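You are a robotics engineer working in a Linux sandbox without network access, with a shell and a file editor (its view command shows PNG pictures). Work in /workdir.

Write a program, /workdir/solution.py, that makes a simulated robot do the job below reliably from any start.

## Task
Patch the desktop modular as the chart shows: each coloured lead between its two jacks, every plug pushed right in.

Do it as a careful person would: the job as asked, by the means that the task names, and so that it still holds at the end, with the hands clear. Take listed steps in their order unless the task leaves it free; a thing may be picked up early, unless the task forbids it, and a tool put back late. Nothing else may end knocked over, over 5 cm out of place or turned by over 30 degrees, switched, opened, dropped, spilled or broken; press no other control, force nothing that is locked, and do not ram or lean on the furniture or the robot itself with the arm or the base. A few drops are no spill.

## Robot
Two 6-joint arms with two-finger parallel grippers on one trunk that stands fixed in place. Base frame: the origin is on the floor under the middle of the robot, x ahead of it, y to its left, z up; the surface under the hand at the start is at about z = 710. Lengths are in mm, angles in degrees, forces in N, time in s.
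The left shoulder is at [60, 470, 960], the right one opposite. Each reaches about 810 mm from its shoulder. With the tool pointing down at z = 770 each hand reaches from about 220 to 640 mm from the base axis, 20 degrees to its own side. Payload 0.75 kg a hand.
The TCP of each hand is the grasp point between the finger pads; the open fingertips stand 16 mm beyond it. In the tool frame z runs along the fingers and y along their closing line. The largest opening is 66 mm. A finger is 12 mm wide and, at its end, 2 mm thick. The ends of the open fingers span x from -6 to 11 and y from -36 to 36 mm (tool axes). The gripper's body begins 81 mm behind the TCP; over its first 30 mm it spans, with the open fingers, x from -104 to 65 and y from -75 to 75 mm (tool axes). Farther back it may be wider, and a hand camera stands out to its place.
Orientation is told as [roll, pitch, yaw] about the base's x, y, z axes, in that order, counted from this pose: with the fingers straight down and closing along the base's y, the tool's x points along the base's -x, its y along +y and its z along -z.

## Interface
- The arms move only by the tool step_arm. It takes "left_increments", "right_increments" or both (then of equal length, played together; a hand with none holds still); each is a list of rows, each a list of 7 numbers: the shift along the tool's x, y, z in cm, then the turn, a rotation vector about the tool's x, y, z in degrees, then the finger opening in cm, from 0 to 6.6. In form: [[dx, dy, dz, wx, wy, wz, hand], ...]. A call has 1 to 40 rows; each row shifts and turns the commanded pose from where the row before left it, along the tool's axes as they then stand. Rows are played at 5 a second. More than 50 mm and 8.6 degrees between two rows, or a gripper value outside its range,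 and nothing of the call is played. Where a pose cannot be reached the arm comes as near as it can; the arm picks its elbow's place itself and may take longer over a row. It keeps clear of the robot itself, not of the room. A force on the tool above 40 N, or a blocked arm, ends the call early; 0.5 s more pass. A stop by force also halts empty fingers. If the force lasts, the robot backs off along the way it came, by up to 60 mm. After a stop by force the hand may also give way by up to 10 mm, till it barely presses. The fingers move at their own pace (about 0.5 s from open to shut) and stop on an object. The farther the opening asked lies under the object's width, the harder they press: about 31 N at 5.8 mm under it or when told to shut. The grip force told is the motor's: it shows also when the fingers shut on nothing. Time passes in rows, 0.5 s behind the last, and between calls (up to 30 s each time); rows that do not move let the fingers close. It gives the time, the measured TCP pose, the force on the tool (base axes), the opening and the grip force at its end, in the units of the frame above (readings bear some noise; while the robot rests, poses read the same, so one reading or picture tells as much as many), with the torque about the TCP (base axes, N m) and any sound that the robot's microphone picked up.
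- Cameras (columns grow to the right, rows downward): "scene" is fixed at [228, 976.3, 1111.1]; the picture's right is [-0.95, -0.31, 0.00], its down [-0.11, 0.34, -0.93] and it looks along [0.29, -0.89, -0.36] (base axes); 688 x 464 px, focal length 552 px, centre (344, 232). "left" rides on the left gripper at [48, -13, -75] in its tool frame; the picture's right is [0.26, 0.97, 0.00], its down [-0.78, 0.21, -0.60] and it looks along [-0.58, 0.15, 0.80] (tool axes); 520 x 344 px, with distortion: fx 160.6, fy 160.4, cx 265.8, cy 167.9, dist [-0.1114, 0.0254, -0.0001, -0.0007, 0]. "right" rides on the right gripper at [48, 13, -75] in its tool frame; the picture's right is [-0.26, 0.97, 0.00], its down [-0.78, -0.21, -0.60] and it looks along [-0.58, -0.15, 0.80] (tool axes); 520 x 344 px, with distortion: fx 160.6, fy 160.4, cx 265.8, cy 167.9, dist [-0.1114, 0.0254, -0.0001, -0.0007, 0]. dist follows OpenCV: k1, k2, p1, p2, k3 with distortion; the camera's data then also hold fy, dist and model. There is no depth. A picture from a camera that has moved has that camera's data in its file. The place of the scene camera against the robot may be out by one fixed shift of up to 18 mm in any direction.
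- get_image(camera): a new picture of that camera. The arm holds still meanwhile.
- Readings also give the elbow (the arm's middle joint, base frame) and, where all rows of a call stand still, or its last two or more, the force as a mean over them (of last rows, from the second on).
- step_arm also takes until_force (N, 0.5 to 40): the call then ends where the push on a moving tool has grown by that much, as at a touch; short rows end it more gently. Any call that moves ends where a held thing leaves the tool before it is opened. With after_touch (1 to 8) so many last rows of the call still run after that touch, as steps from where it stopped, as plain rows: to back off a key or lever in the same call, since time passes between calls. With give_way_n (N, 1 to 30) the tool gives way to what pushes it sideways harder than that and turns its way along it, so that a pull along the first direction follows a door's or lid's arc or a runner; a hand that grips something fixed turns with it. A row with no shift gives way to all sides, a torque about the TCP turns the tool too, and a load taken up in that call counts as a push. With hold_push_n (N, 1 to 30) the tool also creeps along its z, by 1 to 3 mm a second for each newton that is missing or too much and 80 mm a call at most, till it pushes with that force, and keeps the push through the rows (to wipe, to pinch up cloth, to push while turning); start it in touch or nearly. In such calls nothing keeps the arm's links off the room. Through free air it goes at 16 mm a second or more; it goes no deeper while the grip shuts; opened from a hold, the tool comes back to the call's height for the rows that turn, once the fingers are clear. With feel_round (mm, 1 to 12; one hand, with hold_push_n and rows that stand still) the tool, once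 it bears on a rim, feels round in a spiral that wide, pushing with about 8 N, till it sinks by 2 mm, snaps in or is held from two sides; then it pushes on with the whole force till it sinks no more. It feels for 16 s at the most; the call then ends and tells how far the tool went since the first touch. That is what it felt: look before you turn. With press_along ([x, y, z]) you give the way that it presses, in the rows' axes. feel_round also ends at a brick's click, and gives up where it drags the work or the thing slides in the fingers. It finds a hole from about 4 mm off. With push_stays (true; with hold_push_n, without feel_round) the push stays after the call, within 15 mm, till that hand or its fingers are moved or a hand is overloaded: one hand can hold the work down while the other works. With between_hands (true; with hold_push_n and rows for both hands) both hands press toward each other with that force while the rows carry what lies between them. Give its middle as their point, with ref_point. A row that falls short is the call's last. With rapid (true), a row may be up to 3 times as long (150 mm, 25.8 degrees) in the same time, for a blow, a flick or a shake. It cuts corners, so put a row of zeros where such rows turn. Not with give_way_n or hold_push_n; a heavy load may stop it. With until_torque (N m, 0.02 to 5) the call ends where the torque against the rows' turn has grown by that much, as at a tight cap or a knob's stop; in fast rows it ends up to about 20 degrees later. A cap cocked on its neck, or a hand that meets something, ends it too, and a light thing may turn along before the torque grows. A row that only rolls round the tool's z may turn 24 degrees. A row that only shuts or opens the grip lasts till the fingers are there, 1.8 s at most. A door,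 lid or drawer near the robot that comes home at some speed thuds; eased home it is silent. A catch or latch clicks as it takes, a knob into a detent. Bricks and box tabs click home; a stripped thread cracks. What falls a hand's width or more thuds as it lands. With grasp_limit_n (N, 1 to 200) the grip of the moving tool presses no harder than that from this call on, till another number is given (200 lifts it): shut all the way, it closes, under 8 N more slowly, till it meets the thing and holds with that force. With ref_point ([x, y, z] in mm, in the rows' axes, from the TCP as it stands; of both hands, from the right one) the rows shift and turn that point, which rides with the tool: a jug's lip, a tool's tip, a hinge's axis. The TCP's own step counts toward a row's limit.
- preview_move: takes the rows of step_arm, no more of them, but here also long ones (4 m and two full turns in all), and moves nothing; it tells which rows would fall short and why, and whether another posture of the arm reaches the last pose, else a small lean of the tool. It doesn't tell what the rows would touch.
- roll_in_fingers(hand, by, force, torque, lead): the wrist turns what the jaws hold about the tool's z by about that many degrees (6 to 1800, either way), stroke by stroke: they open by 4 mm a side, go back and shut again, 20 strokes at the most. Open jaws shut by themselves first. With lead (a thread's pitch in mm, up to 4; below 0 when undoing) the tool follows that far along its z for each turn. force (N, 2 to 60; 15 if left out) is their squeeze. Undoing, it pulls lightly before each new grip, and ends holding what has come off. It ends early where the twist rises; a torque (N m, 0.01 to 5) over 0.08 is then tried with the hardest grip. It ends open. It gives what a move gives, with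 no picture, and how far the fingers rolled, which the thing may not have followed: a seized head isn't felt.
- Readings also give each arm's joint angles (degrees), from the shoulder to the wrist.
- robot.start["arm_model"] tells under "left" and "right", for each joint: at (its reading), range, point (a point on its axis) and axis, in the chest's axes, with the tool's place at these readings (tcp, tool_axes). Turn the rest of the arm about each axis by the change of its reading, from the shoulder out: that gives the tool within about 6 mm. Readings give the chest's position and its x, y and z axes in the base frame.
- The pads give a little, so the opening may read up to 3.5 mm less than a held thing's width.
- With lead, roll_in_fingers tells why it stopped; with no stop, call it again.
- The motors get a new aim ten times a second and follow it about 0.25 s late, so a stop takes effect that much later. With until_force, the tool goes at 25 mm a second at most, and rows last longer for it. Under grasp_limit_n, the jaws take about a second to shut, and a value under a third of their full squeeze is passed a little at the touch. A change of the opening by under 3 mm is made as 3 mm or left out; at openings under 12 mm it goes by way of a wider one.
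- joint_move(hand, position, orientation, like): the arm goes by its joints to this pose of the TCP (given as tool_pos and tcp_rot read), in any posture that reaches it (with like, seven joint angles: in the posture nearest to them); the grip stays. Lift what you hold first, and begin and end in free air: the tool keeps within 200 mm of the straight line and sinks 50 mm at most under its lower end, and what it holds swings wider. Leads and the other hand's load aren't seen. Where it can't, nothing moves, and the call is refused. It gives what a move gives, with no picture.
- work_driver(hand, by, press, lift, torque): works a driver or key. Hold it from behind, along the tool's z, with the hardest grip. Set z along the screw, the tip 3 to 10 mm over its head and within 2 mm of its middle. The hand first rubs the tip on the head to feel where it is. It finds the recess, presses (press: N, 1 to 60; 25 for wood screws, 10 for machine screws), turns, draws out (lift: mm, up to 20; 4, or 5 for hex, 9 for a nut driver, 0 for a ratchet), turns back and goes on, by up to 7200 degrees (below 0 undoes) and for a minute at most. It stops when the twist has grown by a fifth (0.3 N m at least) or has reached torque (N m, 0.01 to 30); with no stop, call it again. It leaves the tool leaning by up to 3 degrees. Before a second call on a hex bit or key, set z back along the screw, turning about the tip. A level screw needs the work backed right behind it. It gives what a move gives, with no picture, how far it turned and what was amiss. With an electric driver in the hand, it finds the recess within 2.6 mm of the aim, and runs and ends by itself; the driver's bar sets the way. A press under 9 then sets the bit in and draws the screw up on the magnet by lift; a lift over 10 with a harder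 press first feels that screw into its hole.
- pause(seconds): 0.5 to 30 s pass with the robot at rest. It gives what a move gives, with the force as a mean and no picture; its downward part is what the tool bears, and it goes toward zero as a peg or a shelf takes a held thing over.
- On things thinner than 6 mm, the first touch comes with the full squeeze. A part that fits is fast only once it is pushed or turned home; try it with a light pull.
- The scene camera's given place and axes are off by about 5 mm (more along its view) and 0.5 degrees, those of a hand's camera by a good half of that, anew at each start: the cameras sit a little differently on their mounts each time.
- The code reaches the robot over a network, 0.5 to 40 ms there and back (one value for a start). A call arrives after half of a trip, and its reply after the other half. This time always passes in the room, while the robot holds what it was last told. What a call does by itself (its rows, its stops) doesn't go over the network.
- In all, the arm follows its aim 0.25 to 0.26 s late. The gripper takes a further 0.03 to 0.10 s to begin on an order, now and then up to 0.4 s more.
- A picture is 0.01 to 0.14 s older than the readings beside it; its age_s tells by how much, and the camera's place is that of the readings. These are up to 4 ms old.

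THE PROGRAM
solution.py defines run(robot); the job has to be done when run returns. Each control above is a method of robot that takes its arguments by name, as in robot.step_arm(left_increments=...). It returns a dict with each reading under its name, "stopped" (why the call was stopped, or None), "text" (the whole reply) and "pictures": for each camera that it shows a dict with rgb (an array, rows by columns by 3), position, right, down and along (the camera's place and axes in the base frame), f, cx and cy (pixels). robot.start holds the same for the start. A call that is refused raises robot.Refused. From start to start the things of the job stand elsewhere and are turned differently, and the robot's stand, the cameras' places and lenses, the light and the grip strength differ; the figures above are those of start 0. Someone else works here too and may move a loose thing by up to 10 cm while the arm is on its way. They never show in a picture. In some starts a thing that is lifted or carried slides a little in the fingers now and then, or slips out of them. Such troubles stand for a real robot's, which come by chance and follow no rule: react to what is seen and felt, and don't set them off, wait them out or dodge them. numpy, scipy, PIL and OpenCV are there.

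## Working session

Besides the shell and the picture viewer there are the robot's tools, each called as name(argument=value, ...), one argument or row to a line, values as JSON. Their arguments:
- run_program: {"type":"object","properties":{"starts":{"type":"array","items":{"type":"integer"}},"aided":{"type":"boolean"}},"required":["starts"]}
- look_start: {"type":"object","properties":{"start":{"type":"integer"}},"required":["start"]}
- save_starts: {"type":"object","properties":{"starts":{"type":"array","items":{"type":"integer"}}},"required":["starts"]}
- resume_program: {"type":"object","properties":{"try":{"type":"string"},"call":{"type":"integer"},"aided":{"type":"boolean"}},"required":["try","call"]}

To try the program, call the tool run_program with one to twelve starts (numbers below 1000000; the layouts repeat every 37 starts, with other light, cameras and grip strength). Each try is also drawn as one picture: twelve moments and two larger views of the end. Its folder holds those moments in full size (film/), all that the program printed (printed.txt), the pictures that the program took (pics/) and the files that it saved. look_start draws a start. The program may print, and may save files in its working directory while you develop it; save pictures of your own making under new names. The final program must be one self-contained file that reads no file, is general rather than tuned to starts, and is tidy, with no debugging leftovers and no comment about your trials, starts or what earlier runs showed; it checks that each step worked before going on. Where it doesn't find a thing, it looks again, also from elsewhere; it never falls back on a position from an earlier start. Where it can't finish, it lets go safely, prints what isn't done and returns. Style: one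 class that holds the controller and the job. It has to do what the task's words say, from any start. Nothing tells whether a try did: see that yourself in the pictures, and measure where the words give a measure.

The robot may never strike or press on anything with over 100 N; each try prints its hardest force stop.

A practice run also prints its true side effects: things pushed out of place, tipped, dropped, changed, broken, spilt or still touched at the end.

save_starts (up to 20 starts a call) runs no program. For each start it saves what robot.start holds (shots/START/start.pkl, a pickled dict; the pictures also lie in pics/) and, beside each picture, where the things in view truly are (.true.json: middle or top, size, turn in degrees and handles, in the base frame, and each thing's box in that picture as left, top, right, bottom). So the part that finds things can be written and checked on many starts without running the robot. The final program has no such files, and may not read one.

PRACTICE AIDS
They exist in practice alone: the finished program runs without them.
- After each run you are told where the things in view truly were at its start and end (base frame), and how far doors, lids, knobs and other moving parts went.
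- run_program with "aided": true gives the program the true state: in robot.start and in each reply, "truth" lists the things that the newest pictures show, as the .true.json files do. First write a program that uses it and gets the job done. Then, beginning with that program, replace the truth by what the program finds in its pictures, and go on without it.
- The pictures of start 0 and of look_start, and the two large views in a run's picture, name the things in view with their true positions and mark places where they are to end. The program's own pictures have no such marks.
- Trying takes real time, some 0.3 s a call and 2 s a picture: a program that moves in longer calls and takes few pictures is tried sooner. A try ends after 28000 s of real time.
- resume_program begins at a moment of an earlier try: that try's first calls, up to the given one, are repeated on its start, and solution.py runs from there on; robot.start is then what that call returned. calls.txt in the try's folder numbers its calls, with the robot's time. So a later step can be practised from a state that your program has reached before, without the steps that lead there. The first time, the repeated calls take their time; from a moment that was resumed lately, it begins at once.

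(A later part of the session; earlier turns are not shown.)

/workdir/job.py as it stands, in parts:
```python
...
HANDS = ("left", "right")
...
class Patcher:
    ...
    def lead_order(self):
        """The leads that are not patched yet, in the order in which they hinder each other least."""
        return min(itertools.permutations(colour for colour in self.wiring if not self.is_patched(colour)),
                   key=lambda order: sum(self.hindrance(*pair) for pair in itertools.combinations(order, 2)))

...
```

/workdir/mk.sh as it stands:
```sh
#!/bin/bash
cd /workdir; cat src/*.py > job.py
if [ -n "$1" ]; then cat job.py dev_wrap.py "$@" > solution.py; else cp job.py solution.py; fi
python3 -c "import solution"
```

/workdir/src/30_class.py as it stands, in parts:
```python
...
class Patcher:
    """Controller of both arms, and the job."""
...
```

```bash
cd /workdir && cat dev_all.py dev_wrap.py && cat t_ord.py
```

```text
def run(robot):
    global T0
    b = Dev(robot); T0 = time.time()
    try: b.patch(); b.finish()
    except TimeoutError: print('dev cap')
    except Exception: LOG.append(traceback.format_exc()); print(traceback.format_exc()[-300:])
    print('seated', len(b.seated), 'moves', len(b.states), 'setbacks', sum(b.setbacks.values()), 'real', round(time.time() - T0)); b.dump()
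    if FINALE: finale(b); b.dump()


# ---------------- dev wrapper
import pickle, time, traceback, copy, resource
T0 = time.time(); LIMIT = 2700; MOVES = 45
np.set_printoptions(suppress=True, linewidth=250, precision=1)
LOG = []
class Spy:
    def __init__(s, robot): s.r = robot; s.n = 0; s.start = robot.start; s.Refused = robot.Refused; s.truth = None; s.calls = []
    def __getattr__(s, name):
        def f(**kw):
            try: out = getattr(s.r, name)(**kw)
            except s.Refused as e: LOG.append(f'{s.n}    REFUSED {name} {np.array(kw.get("position", 0))} {np.array(kw.get("like", 0))} {str(e)[:160]}'); raise
            s.n += 1
            if name == 'get_image': s.truth = out.get('truth')
            else:
                s.calls.append((s.n, name, {k: v for k, v in out.items() if k not in ('pictures', 'truth', 'text')}))
                if out['stopped'] or 'out of reach' in out['text']: LOG.append(f'{s.n}    STOP {name} {str(out["stopped"] or out["text"][out["text"].index("out of reach"):].split(chr(10))[0])[:200]!r}')
                if out.get('heard'): LOG.append(f'{s.n}    heard {out["heard"]}')
            return out
        return f
def brief(x):
    if isinstance(x, (float, np.floating)): return f'{x:.2f}'
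    if isinstance(x, np.ndarray): return str(x) if x.ndim < 2 else 'R'
    if isinstance(x, SimpleNamespace):
        if hasattr(x, 'focal'): return f'view{x.n}'
        if hasattr(x, 'hoist'): return f'{brief(x.grasp)} to {x.jack}{" HOIST" if x.hoist else ""}'
        if hasattr(x, 'hold'): return f'grasp({x.hand} tilt {x.hold.values[0]:.0f} {x.jack or (x.lean, brief(x.plug))} m {x.merit:.1f})'
        if hasattr(x, 'edges'): return f'hold({x.values} p {x.paint:.2f} m {getattr(x, "metal", 9):.2f} e {x.edges:.2f})'
        if hasattr(x, 'parts'): return f'plug({x.centre.round()} yaw {x.values[3]:.0f} pitch {x.values[4]:.0f} s {x.score:.2f})'
        return 'ns'
    if isinstance(x, (list, tuple)) and not all(isinstance(y, int) for y in x): return '(' + ', '.join(map(brief, x)) + ')'
    return str(x)
class Dev(Patcher):
    def __init__(s, robot):
        s.views = []; s.tag = ''; s.states = {}
        super().__init__(Spy(robot))
    def picture(s, hand):
        v = super().picture(hand); v.n = s.robot.n; v.truth = s.robot.truth; v.tag = s.tag; v.open = s.opening(hand); v.hold = s.held[hand]; v.standing = dict(s.standing); v.seated = set(s.seated); s.views.append(v)
        for old in s.views[-9:-8]:
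            keep = any(old is r for r in s.ring_views)
            for k in ('cues', 'contrasts') + (() if keep else ('rgb', 'free')): vars(old).pop(k, None)
        return v
    def play(s, hand, poses, rest=0):
        r = super().play(hand, poses, rest)
        if s.robot.calls: s.robot.calls[-1] += ((hand, posed(hand, s.read_joints[hand], *s.command[hand]) - s.read_joints[hand], s.lags[hand].copy(), s.tag),)
        return r
    def plan_move(s, colour):
        s.states[s.robot.n] = copy.deepcopy({k: v for k, v in vars(s).items() if k not in ('robot', 'views', 'states', 'ring_views', 'reading', 'read_joints', 'aim')})
        LOG.append(f'{s.robot.n} ==== {colour}  t {time.time() - T0:.0f} cpu {time.process_time():.0f} rss {resource.getrusage(0).ru_maxrss // 1000}'); s.dump(False)
        if time.time() - T0 > LIMIT or len(s.states) > MOVES: raise TimeoutError('dev cap')
        return super().plan_move(colour)
    def dump(s, full=True):
        open('log.txt', 'w').write('\n'.join(LOG) + '\n')
        if not full: return
        V = [{k: x for k, x in vars(v).items() if k in ('hand','joints','read_tool','focal','centre','distortion','mount','position','axes','tool','n','truth','tag','open','jacks','pixels','colour','hold','standing','seated','mouth')} for v in s.views]
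        pickle.dump(dict(views=V, panel=s.panel, errors=s.errors, chart=s.chart, white=s.white, calls=s.robot.calls, states=s.states), open('log.pkl', 'wb'))
def trace(name, only_false=False, show=lambda s, a: ''):
    inner = getattr(Dev, name, None)
    if inner is None: return
    def f(s, *a, **k):
        old = s.tag
        if not only_false: s.tag = name
        r = inner(s, *a, **k); s.tag = old
        if not (only_false and r): LOG.append(f'{s.robot.n}  {name} {show(s, a)} -> {brief(r)}')
        return r
    setattr(Dev, name, f)
def tr(s, a):
    if a and len(a) == 3 and s.robot.truth and isinstance(a[1], tuple): return str(a[1]) + str([(t['centre'][2], t.get('tilt')) for t in s.robot.truth if t['name'].endswith('plug') and length((s.jack_place(a[1]) - t['centre'])[:2]) < 20]).replace('.0', '')
    c = s.views[-1].colour if s.views and hasattr(s.views[-1], 'colour') else '?'
    return str([(t['centre'], t.get('tilt')) for t in s.robot.truth if t['name'] == c + ' patch plug']).replace('.0', '') if s.robot.truth else ''
for n in ('take_loose', 'take_standing', 'grip_standing', 'read_chart', 'clear_mouth', 'lead_order', 'inspect'): trace(n)
trace('lay_down', show=lambda s, a: brief(s.last_seen[a[1]]))
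trace('survey', show=lambda s, a: {k: [p[:2].round().tolist() for p in v] for k, v in s.last_seen.items()})
for n in ('find_plugs', 'measure_standing'): trace(n, show=tr)
trace('plan_move'); trace('enter_jack', show=lambda s, a: f'{a[1]} q {s.joints(a[0]).round()}')
trace('calibrate', show=lambda s, a: f'{s.panel} {s.errors[a[0]]} {len(s.ring_views)}')
trace('close_on', show=lambda s, a: f'{s.opening(a[0])} ' + (f'tilt {s.held[a[0]].values[0]:.1f} pad {s.held[a[0]].pad}' if s.held[a[0]] else ''))
trace('measure_hold', show=lambda s, a: f'open {s.opening(a[0])}')
def local(s, h, d): return d @ about_z(heading(s.pose(h)[1][:, 2]))
trace('lower', show=lambda s, a: f'at {local(s, a[0], s.point_of(a[0], a[1]) - getattr(s, "aim", a[2]) if s.held[a[0]] else s.point_of(a[0], a[1]) - a[2])} F {s.force(a[0])}')
_fh = Dev.find_hole
def fh(s, hand, aim):
    s.aim = aim; v = s.views[-1]; LOG.append(f'{s.robot.n}  ring {len(getattr(v, "jacks", []))} {aim - min((s.jack_place(j) for j in JACKS), key=lambda p: length(p - aim))}')
    r = _fh(s, hand, aim); del s.aim; return r
Dev.find_hole = fh
trace('sight_jack_', show=lambda s, a: f'{len(a[0].jacks)} off {brief(s.ring_offset(a[0], a[1]))} #')
trace('ring_offset_', show=lambda s, a: f'{len(a[0].jacks)}')
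_slide, _play = Dev.slide, Dev.play
def play(s, hand, poses, rest=0):
    r = _play(s, hand, poses, rest)
    if s.tag == 'slide':
        h = s.held[hand]; d = local(s, hand, s.point_of(hand, h.centre + h.axis * ((h.pad - h.centre) @ h.axis)) - s.mouth)
        s.steps.append(f'{s.mouth[2] - s.point_of(hand, s.tip_of(hand))[2]:.0f}{"~" if len(poses) > 1 else ":"}{s.down:.0f}({d[0]:.1f},{d[1]:.1f})')
    return r
_pa = Dev.pushing_aim
def pa(s, hand, point, goal, idle, down, side=(0, 0, 0)): s.down = down; return _pa(s, hand, point, goal, idle, down, side)
def slide(s, hand, mouth, depth, limit):
    s.mouth, s.steps, old, s.tag = mouth, [], s.tag, 'slide'; r = _slide(s, hand, mouth, depth, limit); s.tag = old
    LOG.append(f'{s.robot.n}  slide {depth:.0f} ' + ' '.join(s.steps) + (' SNAP' if s.heard("snap") else '' if r > -99 else ' ASTRAY')); return r
Dev.play, Dev.slide, Dev.pushing_aim = play, slide, pa
_touch = Dev.touch
def touch(s, hand, point, spot):
    r = _touch(s, hand, point, spot); LOG.append(f'{s.robot.n}  T {local(s, hand, r - getattr(s, "aim", spot))}'); return r
Dev.touch = touch
trace('is_caught', show=lambda s, a: '%.1f/%.1f' % s.wiggle); trace('hoist', show=lambda s, a: brief(s.last_seen.get(a[1])) + str(s.snagged or '')); trace('follow', True, lambda s, a: f'{a[0]} at {s.pose(a[0])[0].round()} snag {s.snagged} open {s.opening(a[0])}'); trace('deliver'); trace('forget', show=lambda s, a: a[0])
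_strain = Dev.strain
def strain(s, hand):
    r = _strain(s, hand)
    if r > 12: LOG.append(f'{s.robot.n}  strain {r:.0f} F {s.force(hand).round()}')
    return r
Dev.strain = strain
trace('sweep', show=lambda s, a: f'{a[2] @ s.pose(a[0])[1][:, 2] > 0} hd {heading(a[2]):.0f} end {local(s, a[0], s.point_of(a[0], FINGERTIP) - a[1])}'); trace('shows_plug')
trace('refind_panel', show=lambda s, a: f'{s.panel}'); trace('inspect_hold'); trace('hover', True)
trace('travel', True, lambda s, a: f'{a[0]} {s.joints(a[0]).round()} to {a[1].round()}')
trace('swing_to', show=lambda s, a: f'{a[0]} to {a[1].round()}')
trace('guide', True, lambda s, a: f'miss {a[2] - s.point_of(a[0], a[1])} F {s.force(a[0])} q {s.joints(a[0]).round()}')
def finale(b):
    if b.robot.truth is None: return
    T = {}
    try:
        for h in HANDS:
            for eye, y in (((-120, 90, 280), 40), ((-170, 130, 190), 90), ((-170, 20, 190), 30), ((-10, 100, 230), 90), ((-60, 280, 190), 100)):
                b.tag = 'end'; v = b.look(h, b.from_panel(np.array(eye) * [1, SIDE[h], 1]), b.from_panel(np.array([0, y*SIDE[h], 0])))
                for t in (v.truth if v else []):
                    if t['name'].endswith('plug'): T[t['name'], round(t['centre'][0]/15), round(t['centre'][1]/15)] = t
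            b.park(h)
        ok = set()
        for t in T.values():
            j = min(JACKS, key=lambda j: length(b.jack_place(j) - t['centre'])); c = t['name'].split()[0]
            if j in b.wiring.get(c, []) and t['centre'][2] <= 755 and t['tilt'] < 6: ok.add(j)
            else: LOG.append(f'BAD {c} {j} {t["centre"]} {t["tilt"]}')
        print('TRUE OK', len(ok), 'of 12'); LOG.append(f'TRUE OK {len(ok)} believed {len(b.seated)}')
    except Exception: LOG.append(traceback.format_exc())
from dl import *
import time,job,copy,functools
class R: start={**{h+k:v for h in HANDS for k,v in (('_tool_pos',[400,0,900]),('_tcp_rot',[0,0,0]),('_joint angles',[30,18,0,85,0,78,30]))}}
W={'yellow':[(0,1),(1,0)],'green':[(0,2),(4,0)],'red':[(1,2),(3,0)],'blue':[(2,2),(3,1)],'orange':[(3,2),(5,0)],'purple':[(4,2),(5,1)]}
N={c[0].upper():c for c in W}; job.HOIST_COST=-5
PAN={'a':[463,8,744,0],'b':[424,-114,744,0],'c':[376,-51,744,3],'d':[458,110,744,-1],'e':[491,17,744,-3],'f':[412,6,744,-7]}
@functools.lru_cache(None)
def lead(p,done,c):
    b=Patcher(R); b.panel=np.array(PAN[p],float); b.chart=(max(b.panel[0]+190,620),b.panel[1],0); b.wiring=W
    for d in done:
        for j in W[N[d]]: b.standing[j]=N[d]; b.seated.add(j); b.depths[j]=30
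    c=N[c]; s=1 if c in('yellow','orange','blue') else -1
    P=[SimpleNamespace(centre=np.array([580,b.panel[1]+s*y,b.desk_z()+7]),axis=direction(0.,0.),colour=c) for y in (340,380)]
    b.find_plugs=lambda c,thorough:P; b.last_seen={c:[q.centre for q in P]}; t=''; cost=0
    for k in range(10):
        if b.is_patched(c): break
        b.in_work=c; m=b.plan_move(c)
        if not m or not m.jack: t+=' FAIL'; cost+=20; break
        g,j=m.grasp,m.jack
        if g.jack==j and not m.hoist:
            b.seated.add(j); b.depths[j]=30; b.setbacks['push',j]=1; sw=[max([x.merit for x in b.jack_grasps(j,w)],default=-3) for w in (1,-1)]
            cost+=1.6-g.merit+0.1*(3.2-sum(sw)); t+=f' p{j[0]}{j[1]}{g.hand[0]}{heading(-g.axes[:,2])%360:.0f}({g.merit:.1f})'; continue
        b.setbacks['hoist',c]+=bool(g.jack) and m.hoist
        if g.jack: del b.standing[g.jack]
        else: P[:]=[q for q in P if q is not g.plug]
        for q in P:
            if m.hoist: q.centre,q.axis=b.landing_place(g.hand,c),direction(0.,0.)
            o=(q.centre-b.jack_place(j))*[1,1,0]
            if length(o)>LEAD_DRAG+15: q.centre=b.dragged(q.centre,j)
            q.axis=direction(0.6*heading(o),0.)
        b.last_seen[c]=[q.centre for q in P]
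        a=b.jack_approach(g.hand,j,g.hold,b.other_ends(c)); cost+=1+(1.6-g.merit)*bool(g.jack)+1.6-a.merit
        t+=f' {g.hand[0]}{"H" if m.hoist else ""}>{j[0]}{j[1]}@{heading(-a.axes[:,2])%360:.0f}({a.merit:.1f})'
        b.standing[j]=c; b.depths[j]=15
    return cost,t
if __name__=='__main__':
    V='-v' in sys.argv
    for o in [a for a in sys.argv[2:] if a!='-v']:
        tot=[]
        for p in sys.argv[1]:
            r=[lead(p,''.join(sorted(o[:i])),o[i]) for i in range(6)]; tot.append([x[0] for x in r])
            if V: print(p,' | '.join(o[i]+r[i][1] for i in range(6)))
        print(o,np.round(np.sum(tot,1),1),'mean',np.round(np.mean(tot,0),1),round(np.sum(tot)/len(tot),1),flush=True)
```

```bash
cd /workdir && cat src/30_class.py
```

```text
class GiveUp(Exception):
    """A step could not be done."""


class Patcher:
    """Controller of both arms, and the job."""

    def __init__(self, robot):
        self.robot = robot
        self.sounds = []
        self.halted = self.disturbed = False
        self.hardest_push = self.snag_twist = 0.0
        self.take(robot.start)
        self.command = {}
        self.lags = {hand: np.array([WEIGHT_LAG - FRICTION_LAG, WEIGHT_LAG + FRICTION_LAG]) for hand in HANDS}
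        self.grip = {hand: WIDE_OPEN for hand in HANDS}
        self.errors = {hand: np.zeros(12) for hand in HANDS}
        self.panel = np.array([410.0, 0.0, DESK_Z + CASE_HEIGHT, 0.0])
        self.ring_views = []
        self.chart = None
        self.white = {}
        self.held = {hand: None for hand in HANDS}
        self.parked = set()
        self.snagged = set()
        self.wiring = {}
        self.in_work = None
        self.standing = {}
        self.depths = {}
        self.missed = collections.Counter()
        self.seen_home = collections.Counter()
        self.seated = set()
        self.last_seen = {}
        self.landed = {}
        self.failed_picks = collections.defaultdict(list)
        self.setbacks = collections.Counter()

    # ---- Where the arms are

    def read_pose(self, hand):
        axes = Rotation.from_euler("xyz", self.reading[hand + "_tcp_rot"], degrees=True).as_matrix() @ TOOL_DOWN
        return np.array(self.reading[hand + "_tool_pos"], float), axes

    def take(self, reply):
        """Keep a reply. The joint angles are refined by the pose, which is read more finely."""
        self.reading = reply
        self.read_joints = {hand: posed(hand, np.delete(reply[hand + "_joint angles"], 2), *self.read_pose(hand))
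                            for hand in HANDS}
        if reply.get("heard"):
            self.sounds.append(str(reply["heard"]))
            self.disturbed |= "pop" in self.sounds[-1]

    def joints(self, hand):
        return self.read_joints[hand] + self.errors[hand][:6]

    @staticmethod
    def corrected(hand, joints, offsets, position, axes):
        """A pose on the hand as read, moved to where the joint offsets put it."""
        read_tcp, read_axes = forward(hand, joints)
        true_tcp, true_axes = forward(hand, joints + offsets)
        change = true_axes @ read_axes.T
        return true_tcp + change @ (position - read_tcp), change @ axes

    def pose(self, hand):
        return forward(hand, self.joints(hand))

    def point_of(self, hand, point):
        return tool_point(hand, self.joints(hand), point)

    def force(self, hand):
        return np.array(self.reading[hand + "_ft_force"], float)

    def opening(self, hand):
        return self.reading[hand + "_opening"]

    # ---- What stands in their way

    def to_panel(self, points):
        return (points - self.panel[:3]) @ about_z(self.panel[3])

    def from_panel(self, points):
        return points @ about_z(self.panel[3]).T + self.panel[:3]

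    def jack_place(self, jack):
        return self.from_panel(JACK_PLACES[JACKS.index(jack)])

    def desk_z(self):
        return self.panel[2] - CASE_HEIGHT

    def chart_frame(self, x, y, yaw):
        return np.array([x, y, self.desk_z()]), about_z(yaw) @ about_y(CHART_LEAN - 90)

    def chart_distance(self, points):
        origin, axes = self.chart_frame(*(self.chart or (max(self.panel[0] + 140, 580), self.panel[1], 0)))
        spare = np.array([0, 0 if self.chart else 60, 0])
        return box_distance((points - origin) @ axes, CHART_LOW - spare, CHART_HIGH + spare)

    def room_distance(self, points, but=None):
        """Distance of each point from the furniture, the modular, the chart and the plugs in all jacks but one."""
        local = self.to_panel(points)
        distances = [points[:, 2] - self.desk_z(), box_distance(points, STAND_LOW, STAND_HIGH), self.chart_distance(points),
                     box_distance(local, CASE_LOW, CASE_HIGH), post_distance(local, KNOB_PLACES, 13, 20),
                     self.plug_distance(points, but)]
        return np.min(distances, axis=0)

    def plug_distance(self, points, but=None, radius=BARREL_RADIUS, rise=0.0):
        """Distance of each point from the plugs in the jacks, or from a wider space for their cables."""
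        jacks = [jack for jack in self.standing if jack != but]
        if not jacks:
            return np.full(len(points), 1000.0)
        heights = [PLUG_TIP - PLUG_BACK - self.depth_in(jack) + rise for jack in jacks]
        return post_distance(self.to_panel(points), JACK_PLACES[[JACKS.index(jack) for jack in jacks]], radius, heights)

    def depth_in(self, jack):
        return HOME if jack in self.seated else self.depths[jack]

    def clearance(self, hand, joints):
        """How far a hand and what it holds are from everything else."""
        tcp, axes = forward(hand, joints)
        hold = self.held[hand]
        load = [hold.centre + PLUG_POINTS[:, None] * hold.axis] if hold else []
        points = np.concatenate([finger_points(self.grip[hand]), BODY_POINTS] + load)
        return self.room_distance(points @ axes.T + tcp).min()

    # ---- Moving

    def play(self, hand, poses, rest=0):
        """Move the commanded pose through some poses, a row for each; tell whether it went all the way."""
        self.parked.discard(hand)
        rows, (position, axes) = [], self.command[hand]
        for end in poses + poses[-1:] * rest:
            count = int(rows_needed((position, axes), end, 48, 8.2)) + 1
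            twist = turn_vector(axes.T @ end[1]) / count
            for _ in range(count):
                rows.append(np.array([*(axes.T @ (end[0] - position) / count / 10), *twist, self.grip[hand] / 10]).tolist())
                axes = axes @ turn(twist)
            position, axes = end
        for first in range(0, len(rows), 40):
            self.take(self.robot.step_arm(**{hand + "_increments": rows[first:first + 40]}))
            self.halted = bool(self.reading["stopped"])
            if self.halted or "out of reach" in self.reading["text"]:
                self.renew_command(hand)
                return False
        self.command[hand] = poses[-1]
        return True

    def renew_command(self, hand):
        """Make an arm hold where it is, so that its commanded pose is known."""
        if not self.swing_to(hand, self.joints(hand)):
            self.command[hand] = forward(hand, self.read_joints[hand] + self.lags[hand].mean(0))

    def set_grip(self, hand, opening, rest=2):
        self.grip[hand] = opening
        return self.play(hand, [self.command[hand]], rest)

    def lag(self, hand):
        return posed(hand, self.read_joints[hand], *self.command[hand]) - self.read_joints[hand]

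    def strain(self, hand):
        """How far something holds the tool off its aim, beyond what weight and friction account for."""
        joints, lag = self.read_joints[hand], self.lag(hand)
        excess = lag - np.clip(lag, WEIGHT_LAG - FRICTION_LAG, WEIGHT_LAG + FRICTION_LAG)
        return length(forward(hand, joints + excess)[0] - forward(hand, joints)[0])

    def go(self, hand, way, stride=35.0, rest=0):
        """Follow some postures at an even pace, aiming each motor ahead by what its joint lags."""
        way = paced(hand, [self.joints(hand), *way], stride) - self.errors[hand][:6]
        lag, aims = self.lag(hand), []
        for joints, change in zip(way[1:], np.diff(way, axis=0)):
            lag = np.where(np.abs(change) * (len(way) - 1) < 0.06, lag, np.choose(change > 0, self.lags[hand]))
            aims.append(forward(hand, joints + lag))
        return self.play(hand, aims, rest)

    def learn_lags(self, hand, before):
        """After a move through free air, note how far the three big joints lag when they turn down or up."""
        now, lags = self.read_joints[hand], self.lags[hand]
        lag, moved = self.lag(hand), np.abs(now - before) > 0.1
        up = np.where(moved, now > before, lag > lags.mean(0))
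        miss = (lag - np.choose(up, lags)) * (moved | (lag < lags[0]) | (lag > lags[1])) * (np.arange(6) < 3)
        middle = np.clip(lags.mean(0) + 0.45 * miss, WEIGHT_LAG - 0.5 - FRICTION_LAG, WEIGHT_LAG + 0.5 + FRICTION_LAG)
        half = np.clip((lags[1] - lags[0]) / 2 + np.where(up, 0.1, -0.1) * miss, 0.7 * FRICTION_LAG, 1.3 * FRICTION_LAG)
        self.lags[hand] = np.array([middle - half, middle + half])

    def shift(self, hand, *changes, stride=15.0, rest=0):
        """Move the tool in straight lines without turning it."""
        way, (position, axes) = [self.joints(hand)], self.pose(hand)
        for change in changes:
            count = int(length(change) / 15) + 1
            for _ in range(count):
                position = position + change / count
                way.append(posed(hand, way[-1], position, axes))
        return self.go(hand, way[1:], stride, rest)

    def relax(self, hand):
        """Stop pressing on anything."""
        return self.play(hand, [forward(hand, self.read_joints[hand] + self.lags[hand].mean(0))])

    def creep(self, hand, point, target, wrist=None, stride=8.0):
        """Move a point of the tool by the three big joints; the wrist, which moves in jerks, is left alone unless given."""
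        goal = self.joints(hand)
        goal[3:] = goal[3:] if wrist is None else wrist
        return self.go(hand, [placed(hand, goal, target, point, 0.05)], stride)

    def guide(self, hand, point, target, wrist=None, tolerance=1.5):
        """Bring a point of the tool to a target in free air."""
        for attempt in range(4):
            before = self.read_joints[hand]
            moved = self.creep(hand, point, target, None if attempt else wrist)
            if not moved or length(self.force(hand)) > 28 or self.strain(hand) > 16:
                self.relax(hand)
                return False
            self.learn_lags(hand, before)
            miss = length((target - self.point_of(hand, point)) * [1, 1, 0.5])
            if miss < tolerance:
                break
        return miss < tolerance + 3

    def lower(self, hand, point, aim, depths, lag):
        """Lower a point of the tool through some depths below an aim until it lags; gives the depth that it reached."""
        for depth in depths:
            now = self.point_of(hand, point)
            spot = aim if now[2] > aim[2] + 1 else now
            moved = self.creep(hand, point, np.array([*spot[:2], aim[2] - depth]), stride=3)
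            reached = aim[2] - self.point_of(hand, point)[2]
            if not moved or depth - reached > lag:
                break
        return reached

    def pushing_aim(self, hand, point, goal, idle, down, side=(0, 0, 0)):
        """The command with which a point of the tool, at a nearby posture, pushes down (or up) and to a side with given forces.

        A deeper aim alone would push outward as well. The joints that need not move keep their idle lag.
        """
        lead = lead_per_newton(hand, goal, point)
        sense = np.clip((goal - self.joints(hand) + lead @ side) / 0.1, -1, 1)
        sense[1] = np.copysign(1, down)
        lag = idle + np.abs(sense) * (np.choose(sense > 0, self.lags[hand]) - idle)
        return forward(hand, goal - self.errors[hand][:6] + lag + lead @ (side - down * UP))

    def wrist_for(self, hand, point, target, axes):
        """The wrist angles that the arm needs to have the tool's axes so when a point of it is at a target."""
        return posed(hand, self.joints(hand), target - axes @ point, axes)[3:]

    def swing_to(self, hand, joints):
        """Go to a nearby posture by the joints."""
        joints = joints - self.errors[hand][:6] + self.lags[hand].mean(0)
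        position, axes = forward(hand, joints)
        with warnings.catch_warnings():
            warnings.simplefilter("ignore")
            angles = Rotation.from_matrix(axes @ TOOL_DOWN).as_euler("xyz", degrees=True)
        try:
            self.take(self.robot.joint_move(hand=hand, position=position.tolist(), orientation=angles.tolist(),
                                            like=np.insert(joints, 2, 0).tolist()))
        except self.robot.Refused:
            return False
        self.command[hand] = self.read_pose(hand) if self.reading["stopped"] else (position, axes)
        return not self.reading["stopped"]

    def way_over(self, hand, start, goal, level, back):
        """Postures that take the TCP up to a level, straight across as the wrist turns evenly, and down."""
        ends = [forward(hand, joints)[0] for joints in (start, goal)]
        tops = [end + max(level - end[2], 0) * UP for end in ends]
        count = int(max(2, np.ceil(np.abs((goal - start) / [7, 7, 7, 14, 10, 18]).max())))
        return [placed(hand, start + (goal - start) * share,
                       tops[0] + (tops[1] - tops[0]) * share - [back * np.sin(np.pi * share), 0, 0])
                for share in np.linspace(0, 1, count + 1)]

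    def follow(self, hand, way):
        """Follow some postures through free air. Where a cable may catch, go in stretches, and turn back if one does."""
        stride = 25 if self.held[hand] else 35
        way = paced(hand, [self.joints(hand), *way], stride / 3)
        places = np.array([forward(hand, joints)[0] for joints in way])
        from_plugs = self.plug_distance(places[:1])[0] < 120
        done = 0
        while done < len(way) - 1:
            wary = self.standing and (self.held[hand] or from_plugs and length(places[done] - places[0]) < 250)
            beyond = np.nonzero(length(places[done:-3] - places[done]) > (20 if hand in self.snagged else 70))[0]
            end = done + beyond[0] if wary and len(beyond) else len(way) - 1
            went = self.go(hand, way[done + 1:end + 1], stride, rest=2 * (end == len(way) - 1))
            if self.halted or wary and self.strain(hand) > 16:
                self.snagged.add(hand)
                self.disturbed = True
                self.snag_twist = np.array(self.reading[hand + "_ft_torque"]) @ self.pose(hand)[1][:, 2]
                self.go(hand, way[np.abs(way - self.joints(hand)).sum(1).argmin()::-1], stride)
                return False
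            if not went:
                return False
            done = end
        return True

    def travel(self, hand, goal, margin=45.0):
        """Go to a posture through free air, by the lowest way that keeps a margin. A snagged plug is not carried off."""
        for attempt in range(4):
            start = self.joints(hand)
            if hand in self.snagged and self.held[hand]:
                return False
            ways = [self.way_over(hand, start, goal, level, back)
                    for level, back in ((0, 0), (860, 0), (900, 0), (900, 50), (940, 0), (950, 70), (1000, 40), (1060, 80))]
            rooms = [min(margin + 20 * attempt, *(self.clearance(hand, joints) for joints in way)) for way in ways]
            if max(rooms) < 10:
                return False
            went = self.follow(hand, ways[int(np.argmax(rooms))] + [goal])
            if went and (np.abs(self.joints(hand) - goal).max() < 8 or self.swing_to(hand, goal)):
                self.snagged.discard(hand)
                return True
            if hand in self.snagged and not self.held[hand]:
                self.shake_off(hand, np.copysign(75, self.snag_twist) * (1, -1, 0, -1)[attempt])
        return False

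    def shake_off(self, hand, roll):
        """Roll an empty hand so that a cable which hangs on it slides off, and draw it back."""
        start = self.joints(hand)
        tcp, axes = forward(hand, start)
        away = unit(UP * bool(roll) - axes[:, 2])
        for share, rise in itertools.product((1, 0.7, 0.4), (0, 25, 50)):
            rolled = placed(hand, start + [0, 0, 0, 0, 0, -share * roll * SIDE[hand]], tcp + rise * UP)
            back = [placed(hand, rolled, tcp + rise * UP + step * away) for step in (40, 80, 120)]
            way = [(start + rolled) / 2, rolled, *back]
            if abs(rolled[5]) < 172 and min(self.clearance(hand, joints) for joints in way) > 12:
                if self.follow(hand, way[:2]):
                    self.follow(hand, back)
                break

    # ---- Looking

    def place_camera(self, view, errors):
        tcp, axes = view.tool = self.corrected(view.hand, view.joints, errors[:6], *view.read_tool)
        view.position, view.axes = tcp + axes @ (view.mount[0] + errors[6:9]), axes @ view.mount[1] @ turn(errors[9:])

    def picture(self, hand):
        """A picture from a hand's camera, with its true place and the part that the fingers leave free."""
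        shot = self.robot.get_image(camera=hand)["pictures"][hand]
        u, _, v = np.linalg.svd(np.array([shot["right"], shot["down"], shot["along"]], float).T)
        tcp, axes = self.read_pose(hand)
        view = SimpleNamespace(hand=hand, rgb=np.asarray(shot["rgb"], np.float32), joints=self.read_joints[hand],
                               read_tool=(tcp, axes), mount=((shot["position"] - tcp) @ axes, axes.T @ u @ v),
                               focal=np.array([shot["f"], shot.get("fy", shot["f"])]),
                               centre=np.array([shot["cx"], shot["cy"]]),
                               distortion=np.array(shot.get("dist", np.zeros(5)), float))
        self.place_camera(view, self.errors[hand])
        view.free = self.free_of_fingers(view, self.opening(hand))
        return view

    @staticmethod
    def free_of_fingers(view, opening):
        hidden = np.zeros(view.rgb.shape[:2], np.uint8)
        tcp, axes = view.tool
        for flip in (np.eye(3), MIRROR):
            for z in range(16, -70, -4):
                corners = np.concatenate([finger_section(opening, z), finger_section(opening, z - 4)])
                if z < -42:
                    corners = np.concatenate([corners, corners + [2, 22, 0], corners + [2, 45, 0]])
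                pixels = np.clip(project(view, corners @ flip @ axes.T + tcp), -2000, 2000)
                cv2.fillConvexPoly(hidden, cv2.convexHull(pixels.astype(np.int32)), 1)
        return 1 - cv2.dilate(hidden, np.ones((9, 9))).astype(np.float32)

    def look_posture(self, hand, eye, target, spins, margin=45.0):
        """A posture with the camera at the eye and the target in the free part of its picture."""
        sight = np.array([-0.12, 0.1 * SIDE[hand], 1.0])
        now = self.joints(hand)
        for spin in spins:
            axes = about_z(spin) @ TOOL_DOWN
            axes = swing(axes @ sight, target - eye) @ axes
            found = [q for q in inverse(hand, eye - axes @ camera_place(hand), axes)
                     if self.clearance(hand, q) > margin]
            if found:
                return min(found, key=lambda q: np.abs(q - now).sum())
        return None

    def look(self, hand, eye, target, spin=0.0, margin=45.0):
        """Take a picture of a target from about that eye; None if the hand can't get there."""
        self.park(OTHER[hand])
        eye, target = np.array(eye, float), np.array(target, float)
        inward = unit((SHOULDER * [1, -SIDE[hand], 1] - eye) * [1, 1, 0])
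        for back in (0, 30, 60, 100, 150):
            posture = self.look_posture(hand, eye + back * (inward + 0.3 * UP), target,
                                        [spin + more for more in (0, 20, -20, 45, -45)], margin)
            if posture is not None and self.travel(hand, posture):
                return self.picture(hand)
        return None

    def park(self, hand):
        home = np.array([330.0, 430.0 * SIDE[hand], 990.0])
        if hand not in self.parked and self.travel(hand, min(inverse(hand, home, TOOL_DOWN), key=lambda q: abs(q[3]))):
            self.parked.add(hand)

    # ---- The panel, and the arms' errors

    def match_rings(self, view, reach):
        """Match the jacks to the rings of a picture, within a reach of where they are expected."""
        self.place_camera(view, self.errors[view.hand])
        expected = self.from_panel(JACK_PLACES)
        rings = find_rings(view, expected.min(0) - reach - 60, expected.max(0) + reach + 30, self.panel[2])
        view.jacks, view.pixels = [], np.zeros((0, 2))
        if len(rings):
            bare = self.from_panel(BEFORE_JACKS)
            jacks, matches, view.shift = match_grid(expected[:, :2], bare[:, :2], rings[:, :2], reach)
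            view.jacks, view.pixels = jacks, project(view, rings[matches])
        return len(view.jacks)

    def ring_misses(self, view):
        self.place_camera(view, self.errors[view.hand])
        return project(view, self.from_panel(JACK_PLACES[view.jacks])) - view.pixels

    def adjust(self):
        """Fit the panel's place and both arms' errors to all rings seen so far."""
        def misses(values):
            self.panel, self.errors = values[:4], {"left": values[4:16], "right": values[16:]}
            priors = [self.errors[hand] / ERROR_SIZE for hand in HANDS] + [[(self.panel[2] - DESK_Z - CASE_HEIGHT) / 3]]
            return np.concatenate(priors + [self.ring_misses(view).ravel() / 0.5 for view in self.ring_views])

        values = np.concatenate([self.panel, self.errors["left"], self.errors["right"]])
        for leniency in (10, 1):
            values = least_squares(misses, values, loss="soft_l1", f_scale=leniency, max_nfev=12, ftol=1e-4).x
        misses(values)

    def learn_from(self, view):
        """Add the rings of a picture to the fit, unless they disagree with the others."""
        before = self.panel, self.errors
        self.ring_views.append(view)
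        self.adjust()
        if (self.match_rings(view, 4) >= 5 and np.all(np.abs(self.errors[view.hand]) < 5 * ERROR_SIZE)
                and all(np.median(length(self.ring_misses(seen))) < 1.0 for seen in self.ring_views)):
            return True
        self.ring_views.pop()
        self.panel, self.errors = before
        return False

    def find_panel(self, hand, offsets):
        """Look for the whole field of jacks with one hand. A fit to any part of it serves to straighten the picture."""
        panel, errors, views = self.panel, self.errors, self.ring_views
        for x, y in offsets:
            target = panel[:3] + [x, y * SIDE[hand], 0]
            view = self.look(hand, target + [-60, 70 * SIDE[hand], 290], target)
            if view and self.match_rings(view, 100 if views else 250) >= 8:
                self.panel, self.ring_views = panel if views else panel + [*view.shift, 0, 0], views + [view]
                self.adjust()
                self.ring_views = list(views)
                if self.match_rings(view, 100) >= 16 and self.learn_from(view):
                    return True
                self.panel, self.errors = panel, errors
        return False

    def refind_panel(self, hand):
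        """Find the modular anew, by its dark top and then by its rings, in case it has been moved."""
        for y in (60, -20, 140):
            target = self.panel[:3] + [10, y * SIDE[hand], 0]
            view = self.look(hand, target + [-50, 50 * SIDE[hand], 250], target)
            if view and self.fit_panel(view):
                return True
        return False

    def fit_panel(self, view):
        grey = (np.clip(1.5 - 2 * length(self.tints(view)) / length(WOOD), -0.5, 0.5)
                - (view.rgb.mean(-1) > np.median(view.rgb))).astype(np.float32) * view.free
        spots = level_grid((-110, -230), (165, 235), 0, 9).reshape(-1, 3)
        inside = np.clip(-box_distance(spots[:, :2], PANEL_LOW, PANEL_HIGH) / 6, -1, 1)

        def on_panels(places, points):
            cos, sin = np.cos(np.radians(places[:, 2:])), np.sin(np.radians(places[:, 2:]))
            return np.stack([places[:, :1] + points[:, 0] * cos - points[:, 1] * sin,
                             places[:, 1:2] + points[:, 0] * sin + points[:, 1] * cos, self.panel[2] + 0 * points[:, 0] * cos], -1)

        def score(places):
            return pick_up(grey + 0.5 * view.free, project(view, on_panels(places, spots))) @ inside

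        before = self.panel
        places = block(np.arange(-120, 121, 15), np.arange(-120, 121, 15), (-16, -8, 0, 8, 16)) + before[[0, 1, 3]]
        place = climb(score, places[score(places).argmax()], (8, 8, 4))[0]
        self.panel = np.insert(place, 2, before[2])
        if self.match_rings(view, 14) < 4:
            self.panel = before
            return False
        place = least_squares(lambda place: (project(view, on_panels(place[None], JACK_PLACES[view.jacks])[0]) - view.pixels).ravel(),
                              place, loss="soft_l1").x
        self.panel = np.insert(place, 2, before[2])
        if np.abs(self.panel - before).max() < 2.5 and abs(place[2] - before[3]) < 0.8:
            self.panel = before
        return True

    def calibrate(self, hand):
        """Look at the jacks from all sorts of postures to learn the errors of an arm."""
        side = np.array([1, SIDE[hand], 1])
        offsets = itertools.cycle([(x, y) for y in (0, -90, 90) for x in (20, 80, -40)])
        before = self.panel, self.errors, self.ring_views
        for _ in range(4):
            self.panel, self.errors, self.ring_views = *before[:2], list(before[2])
            if not self.find_panel(hand, itertools.islice(offsets, 9)):
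                continue
            for eye, y, spin in [((-60, 90, 250), 30, -20), ((-20, 60, 190), 40, 45), ((-150, 110, 170), 60, 0),
                                 ((-110, 230, 170), 70, -60), ((20, 200, 190), 80, -110), ((-50, 110, 180), 90, -170),
                                 ((-130, 20, 190), 20, 170), ((-70, 170, 170), 90, 100)]:
                view = self.look(hand, self.from_panel(side * eye), self.from_panel(side * [0, y, 0]), spin * SIDE[hand])
                for reach in (14, 34) if view else ():
                    if self.match_rings(view, reach) >= 6 and self.learn_from(view):
                        break
            views = [view for view in self.ring_views if view.hand == hand and self.match_rings(view, 4) >= 5]
            if len(views) >= 6 and np.sum(np.bincount(np.concatenate([view.jacks for view in views])) >= 2) >= 15:
                self.ring_views = before[2] + views
                self.adjust()
                self.white[hand] = self.panel_tint(views)
                return
        raise GiveUp(f"the {hand} arm could not be calibrated on the modular's jacks")

    def panel_tint(self, views):
        """The tint that a camera gives to the grey panel."""
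        spots = self.from_panel(level_grid((-50, -170), (50, 170), 0, 4).reshape(-1, 3))
        seen = np.concatenate([pick_up(view.rgb, project(view, spots))[pick_up(view.free, project(view, spots)) > 0.99]
                               for view in views])
        return np.median(tint(seen), axis=0)

    def tints(self, view):
        return tint(cv2.GaussianBlur(view.rgb, (0, 0), 0.6)) - self.white[view.hand]

    # ---- The chart

    def chart_places(self, views):
        """Yield places where the chart may stand, going by its printed dots, the likeliest first."""
        maps = []
        for view in views:
            dark = -np.log(view.rgb.min(-1) + 30)
            paper = cv2.morphologyEx(dark, cv2.MORPH_OPEN, np.ones((15, 15)))
            dots = cv2.GaussianBlur(dark - paper, (0, 0), 1.5)
            maps.append((dots - cv2.GaussianBlur(dots, (0, 0), 6)) * view.free)

        def score(places):
            yaw = np.radians(places[:, 2:])
            sheet = CHART_DOTS @ about_y(CHART_LEAN - 90).T
            dots = np.stack([places[:, :1] + sheet[:, 0] * np.cos(yaw) - sheet[:, 1] * np.sin(yaw),
                             places[:, 1:2] + sheet[:, 0] * np.sin(yaw) + sheet[:, 1] * np.cos(yaw),
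                             self.desk_z() + sheet[:, 2] + 0 * yaw], -1)
            return sum(np.minimum(pick_up(dotted, project(view, dots)), 0.4).mean(1) for view, dotted in zip(views, maps))

        places = block(np.arange(120, 400, 5) + self.panel[0], np.arange(-150, 151, 5) + self.panel[1], range(-12, 13, 3))
        scores = np.concatenate([score(some) for some in np.array_split(places, 10)])
        for _ in range(4):
            place = climb(score, places[scores.argmax()], (3, 3, 1.5))[0]
            scores[length((places - places[scores.argmax()])[:, :2]) < 25] = -np.inf
            yield tuple(place)

    def chart_wiring(self, views, place):
        """The jacks that the chart marks with each colour."""
        origin, axes = self.chart_frame(*place)
        spots = (CHART_DOTS[:len(JACKS), None] + block((-3, 0, 3), (-3, 0, 3), (0,))) @ axes.T + origin
        seen = np.array([pick_up(view.free, project(view, spots)).min(1) > 0.99 for view in views])
        tints = np.array([pick_up(self.tints(view), project(view, spots)).mean(1) for view in views])
        tints = (tints * seen[..., None]).sum(0) / np.maximum(seen.sum(0), 1)[:, None]
        wiring = {}
        for jack, value in zip(JACKS, tints):
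            if length(value) > 0.25:
                wiring.setdefault(max(COLOURS, key=lambda name: unit(COLOURS[name]) @ value), []).append(jack)
        return wiring if seen.any(0).all() and wiring and all(len(pair) == 2 for pair in wiring.values()) else None

    def read_chart(self):
        views = []
        for hand, y, z in [(hand, y, z) for y, z in ((30, 860), (-60, 890), (90, 840)) for hand in HANDS[::-1]]:
            y = self.panel[1] + y * SIDE[hand]
            view = self.look(hand, [440, y + 30 * SIDE[hand], 1010], [740, y, z])
            views += [view] if view else []
            for place in self.chart_places(views) if view and len(views) >= 2 else ():
                wiring = self.chart_wiring(views, place)
                if wiring:
                    self.chart = place
                    return wiring
        raise GiveUp("the chart could not be read")
```

```bash
cd /workdir && ./mk.sh && cat > t_lo.py <<'E'
from dl import *
import time,job
class R: start={**{h+k:v for h in HANDS for k,v in (('_tool_pos',[400,0,900]),('_tcp_rot',[0,0,0]),('_joint angles',[30,18,0,85,0,78,30]))}}
W={'yellow':[(0,1),(1,0)],'green':[(0,2),(4,0)],'red':[(1,2),(3,0)],'blue':[(2,2),(3,1)],'orange':[(3,2),(5,0)],'purple':[(4,2),(5,1)]}
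b=Patcher(R); b.panel=np.array([463,8,744,0.]); b.wiring=W
b.last_seen={c:[np.array([580,8+(1 if c in('yellow','orange','blue') else -1)*340,717.])] for c in W}
t=time.time(); print(b.lead_order(), time.time()-t)
b.seated={(0,1),(1,0)}; print(b.lead_order())
b.seated={j for c in W for j in W[c]}; print(b.lead_order())
b.seated=set(); b.last_seen={}; print(b.lead_order())
E
python3 t_lo.py; cat src/40_plugs.py
```

```text
('yellow', 'red', 'blue', 'orange', 'green', 'purple') 0.0900263786315918
('red', 'blue', 'orange', 'green', 'purple')
()
('yellow', 'green', 'red', 'blue', 'orange', 'purple')
    # ---- Plugs in pictures

    def support_z(self, points):
        """Height of the desk or the panel under points."""
        on_case = box_distance(self.to_panel(points)[..., :2], CASE_LOW[:2], CASE_HIGH[:2]) < 0
        return np.where(on_case, self.panel[2], self.desk_z())

    def add_cues(self, view, colour):
        """Give a picture its maps of what is in sight, of a lead's colour, of greyness and of light."""
        tints = self.tints(view)
        wooden = (length(tints - WOOD) < 0.2) & (view.free > 0)
        wood = np.median(tints[wooden], axis=0) if wooden.sum() > 2000 else WOOD
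        grey = np.clip(1.2 - 1.2 * length(tints) / length(wood), 0, 1)
        light = np.log(view.rgb.max(-1) + 15)
        view.colour = colour
        view.cues = np.dstack([view.free, colour_map(tints, colour, wood), grey, light]).astype(np.float32)

    def spot_plugs(self, view, colour):
        """Plugs of a colour that seem to lie on the desk or the panel, the clearest first."""
        self.add_cues(view, colour)
        paint = cv2.GaussianBlur(view.cues[..., 1] * view.free, (0, 0), 2)
        peaks = np.argwhere((paint > 0.28) & (paint >= ndimage.maximum_filter(paint, 3) - 0.02)
                            & (ndimage.uniform_filter(paint, 41) < 0.6))
        if not len(peaks):
            return []
        sights = rays(view, peaks[np.argsort(-paint[tuple(peaks.T)]), ::-1])
        sights = sights[sights[:, 2] < -0.35]
        hits = [view.position + sights * ((z + BARREL_RADIUS - view.position[2]) / sights[:, 2:])
                for z in (self.panel[2], self.desk_z())]
        middles = np.where(self.support_z(hits[0])[:, None] > self.desk_z(), *hits)
        seeds = middles[np.sort(np.unique(np.round(middles / 4), axis=0, return_index=True)[1])]
        seeds = seeds[(length(seeds - view.position) < 520) & (self.chart_distance(seeds) > 0)
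                      & (box_distance(seeds[:, :2], DESK_LOW, DESK_HIGH) < 0)][:600]
        if not len(seeds):
            return []
        yaws = np.arange(0, 360, 12.0)
        axes = np.tile(direction(yaws, 0), (len(seeds), 1))
        scores = loose_plug_score([view], np.repeat(seeds, len(yaws), 0) - BARREL_MIDDLE * axes, axes).reshape(len(seeds), -1)
        plugs, tried = [], []
        for index in np.argsort(-scores.max(1)):
            if scores[index].max() < 0.5 or len(tried) >= 8:
                break
            if all(length(seeds[index] - earlier) > 12 for earlier in tried):
                tried.append(seeds[index])
                plug = self.fit_lying([view], [*seeds[index], yaws[scores[index].argmax()], 0], (3, 3, 0, 6, 0))
                plugs += [plug] if plug.score > 0.85 and np.all(plug.parts[:3] > (0.25, 0.35, 0.12)) else []
        plugs.sort(key=lambda plug: -plug.score)
        return [plug for k, plug in enumerate(plugs) if all(length(plug.middle - p.middle) > 11 for p in plugs[:k])]

    def fit_lying(self, views, start, spread):
        """Fit a loose plug by the middle of its barrel, its yaw and its pitch; lying flat is favoured."""
        def score(values):
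            axes = direction(values[:, 3], values[:, 4])
            lift = values[:, 2] - self.support_z(values[:, :3]) - BARREL_RADIUS
            doubt = 0.012 * np.minimum(np.abs(lift), 6) + 0.006 * np.minimum(np.abs(values[:, 4]), 10)
            return loose_plug_score(views, values[:, :3] - BARREL_MIDDLE * axes, axes) - doubt

        values, best = climb(score, start, spread)
        axis = direction(values[3], values[4])
        centre = values[:3] - BARREL_MIDDLE * axis
        parts = np.mean([loose_plug_evidence(view, centre[None], axis[None]) for view in views], axis=0)[:, 0]
        return SimpleNamespace(middle=values[:3], centre=centre, axis=axis, values=values, score=best, parts=parts,
                               colour=views[0].colour)

    def fit_hold(self, view, hold):
        """Measure how a plug lies in the fingers: its tilt, slide, depth, side shift and skew."""
        red, green, blue = np.moveaxis(view.rgb * np.exp(-np.insert(self.white[view.hand], 1, 0)), -1, 0)
        warmth = (red - blue) / max(np.median(red - blue), 15)
        view.contrasts = np.dstack([view.cues[..., 1], -warmth]).astype(np.float32)

        def poses(values):
            axes = direction(values[:, 4], values[:, 0])
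            inward = direction(0.0, values[:, 0] + 90)
            pads = hold.pad + values[:, 2:3] * inward + values[:, 3:4] * [0, 1, 0]
            return pads + (values[:, 1:2] - GRIP_AT) * axes, axes

        def evidence(values):
            centres, axes = poses(values)
            return np.array(near_plug_evidence(view, centres @ view.tool[1].T + view.tool[0], axes @ view.tool[1].T))

        def score(values):
            paint, metal, edges = evidence(values)
            moved = np.log1p(((values[:, :2] - hold.values[:2]) / (2, 3)) ** 2).sum(1)
            return 0.5 * paint + 0.5 * metal + edges - 0.008 * moved - 0.006 * np.sum((values[:, 2:] / (1.5, 1.2, 0.8)) ** 2, axis=1)

        grid = np.array(list(itertools.product(hold.values[0] + np.arange(-42, 43, 3), np.arange(-18, 13, 1.5), (0,),
                                               (-1.5, 0, 1.5), (0,))))
        starts = [hold.values, grid[score(grid).argmax()]]
        values = max((climb(score, start, (2.5, 1.5, 1, 1, 1), 9) for start in starts), key=lambda found: found[1])[0]
        (centre,), (axis,) = poses(values[None])
        paint, metal, edges = evidence(values[None])[:, 0]
        return SimpleNamespace(pad=hold.pad, axis=axis, centre=centre, values=values, paint=paint, metal=metal, edges=edges)

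    def standing_centre(self, jack):
        return self.jack_place(jack) + (PLUG_TIP - self.depth_in(jack)) * UP

    def misses_at(self, plug):
        """How often a plug could not be picked up where it seems to lie."""
        return sum(length(place - plug.centre) < 20 for place in self.failed_picks[plug.colour])

    def loose_plugs(self, view, colour):
        """The loose plugs of a colour in a picture, without any that line up with one in a jack."""
        stands = [self.standing_centre(jack) - BARREL_MIDDLE * UP for jack in self.jacks_with(colour)]
        return [plug for plug in self.spot_plugs(view, colour) if self.misses_at(plug) < 4
                and all(length(np.cross(unit(plug.middle - view.position), stand - view.position)) > 14 for stand in stands)]

    def jacks_with(self, colour):
        return [jack for jack in self.standing if self.standing[jack] == colour]

    def look_down(self, spot, height, aside=0.0, spin=0.0):
        """A picture of a spot on the desk, taken by the hand on its side, which keeps well within the desk's edges."""
        hand = "left" if spot[1] > 0 else "right"
        target = np.array([spot[0], spot[1], self.desk_z()])
        eye = np.clip(target + [-30, aside * SIDE[hand], height], [0, -560, 0], [700, 560, 2000])
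        return self.look(hand, eye, target, spin * SIDE[hand], margin=35)

    def note_leads(self, view):
        """Remember where a picture shows the leads that have not been seen yet."""
        for colour in self.wiring:
            if colour not in self.last_seen:
                plugs = self.loose_plugs(view, colour)[:2]
                self.last_seen.update({colour: [plug.centre for plug in plugs]} if plugs else {})

    def survey(self):
        """Look over the desk on both sides of the modular until every lead has been seen."""
        for x, y in ((520, 330), (640, 430), (430, 430)):
            for side in (-1, 1):
                view = len(self.last_seen) < len(self.wiring) and self.look_down((x, self.panel[1] + y * side), 280)
                if view:
                    self.note_leads(view)

    def search(self, colour, thorough):
        """Yield the loose plugs of a colour that each of ever more pictures shows, likely places first.

        Short of a thorough search, it looks only near where they were, and not among the cables on the panel.
        """
        hints = self.last_seen.get(colour, [])
        anchors = hints or [self.jack_place(jack) for jack in self.jacks_with(colour)]
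        spots = [(x, self.panel[1] + y * side, spin) for side in (1, -1) for x, y, spin in
                 ((620, 290, 0), (600, 480, 0), (480, 300, 0), (460, 480, 0), (340, 320, -90), (720, 380, 0),
                  (560, 100, 0), (400, 100, 0), (310, 100, -90))[:9 if thorough else 5]]
        spots.sort(key=lambda spot: min((length(anchor[:2] - spot[:2]) for anchor in anchors), default=0))
        for x, y, spin in [(*hint[:2], 0) for hint in hints[:1]] + spots[:None if thorough else 2]:
            view = self.look_down((x, y), 260, spin=spin)
            plugs = [plug for plug in (self.loose_plugs(view, colour) if view else ())
                     if self.support_z(plug.middle) < self.panel[2] or thorough and plug.score > 1.1]
            if plugs:
                yield view, plugs

    def find_plugs(self, colour, thorough):
        """The loose plugs of a lead, each seen from two sides."""
        wanted = 2 - len(self.jacks_with(colour))
        for first, guesses in self.search(colour, thorough):
            for aside in (90, -90) if abs(guesses[0].centre[1]) < 450 else (-90, -150):
                second = self.look_down(guesses[0].centre, 200, aside)
                if second is None:
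                    continue
                self.add_cues(second, colour)
                plugs = [self.fit_pair(first, second, guess) for guess in guesses[:wanted + 1]]
                plugs = sorted((plug for plug in plugs if plug), key=lambda plug: -plug.score)[:wanted]
                if plugs:
                    self.last_seen[colour] = [plug.centre for plug in plugs]
                    return plugs
        return []

    def fit_pair(self, first, second, guess):
        """Fit a loose plug to two pictures, flat on its support or higher up along the first line of sight."""
        up_sight = (first.position - guess.middle) / (first.position - guess.middle)[2]
        lowest = self.desk_z() + BARREL_RADIUS - guess.middle[2]
        starts = np.array([[*(guess.middle + rise * up_sight), guess.values[3], pitch]
                           for rise in np.arange(lowest, 50, 3) for pitch in (-36, -24, -12, 0, 12, 24, 36)])
        axes = direction(starts[:, 3], starts[:, 4])
        best = starts[loose_plug_score([first, second], starts[:, :3] - BARREL_MIDDLE * axes, axes).argmax()]
        flat = self.fit_lying([second], guess.values, (4, 4, 0, 3, 0))
        if flat.score > 1.0 and length(flat.middle - guess.middle) < 5 and abs(wrap(flat.values[3] - guess.values[3])) < 5:
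            return flat
        plug = self.fit_lying([first, second], best, (3, 3, 3, 5, 7))
        return plug if plug.score > 0.8 and plug.parts[0] > 0.25 and plug.parts[3] > 0.8 else None

    def sight_jack(self, view, jack):
        """Where a picture shows the mouth of a jack, going by the rings around it; None if it can't tell."""
        if not self.match_rings(view, 9):
            return None
        place = self.jack_place(jack)
        rings = self.from_panel(JACK_PLACES[view.jacks]) - place

        def misses(error):
            pixels = project(view, place + error[:3] + rings @ turn(error[3:]).T)
            return np.concatenate([(pixels - view.pixels).ravel() / 0.5, error / (3, 3, 2.5, 0.4, 0.4, 0.4)])

        error = least_squares(misses, np.zeros(6), loss="soft_l1").x
        return place + error[:3] if length(error[:2]) < 7 else None

    def shows_plug(self, view, jack):
        return self.measure_standing(view, jack, self.jack_place(jack))[1] > 0.55

    def measure_standing(self, view, jack, mouth):
        """How deep a picture shows the plug in a jack, near the depth that it is thought to have, and how clearly."""
        self.add_cues(view, self.standing[jack])
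        depths = self.depth_in(jack) + np.arange(-7, 5.1, 0.5)
        centres = mouth + (PLUG_TIP - depths[:, None]) * UP
        sight, paint, _, _ = sample_plug(view, centres, np.tile(-UP, (len(depths), 1)))
        best = np.argmax(sight["barrel"] * (paint["barrel"] - 0.33 * paint["collar"] - 0.33 * paint["relief"]))
        return depths[best], sight["barrel"][best] * (paint["barrel"][best] - 0.5 * paint["by barrel"][best])
```

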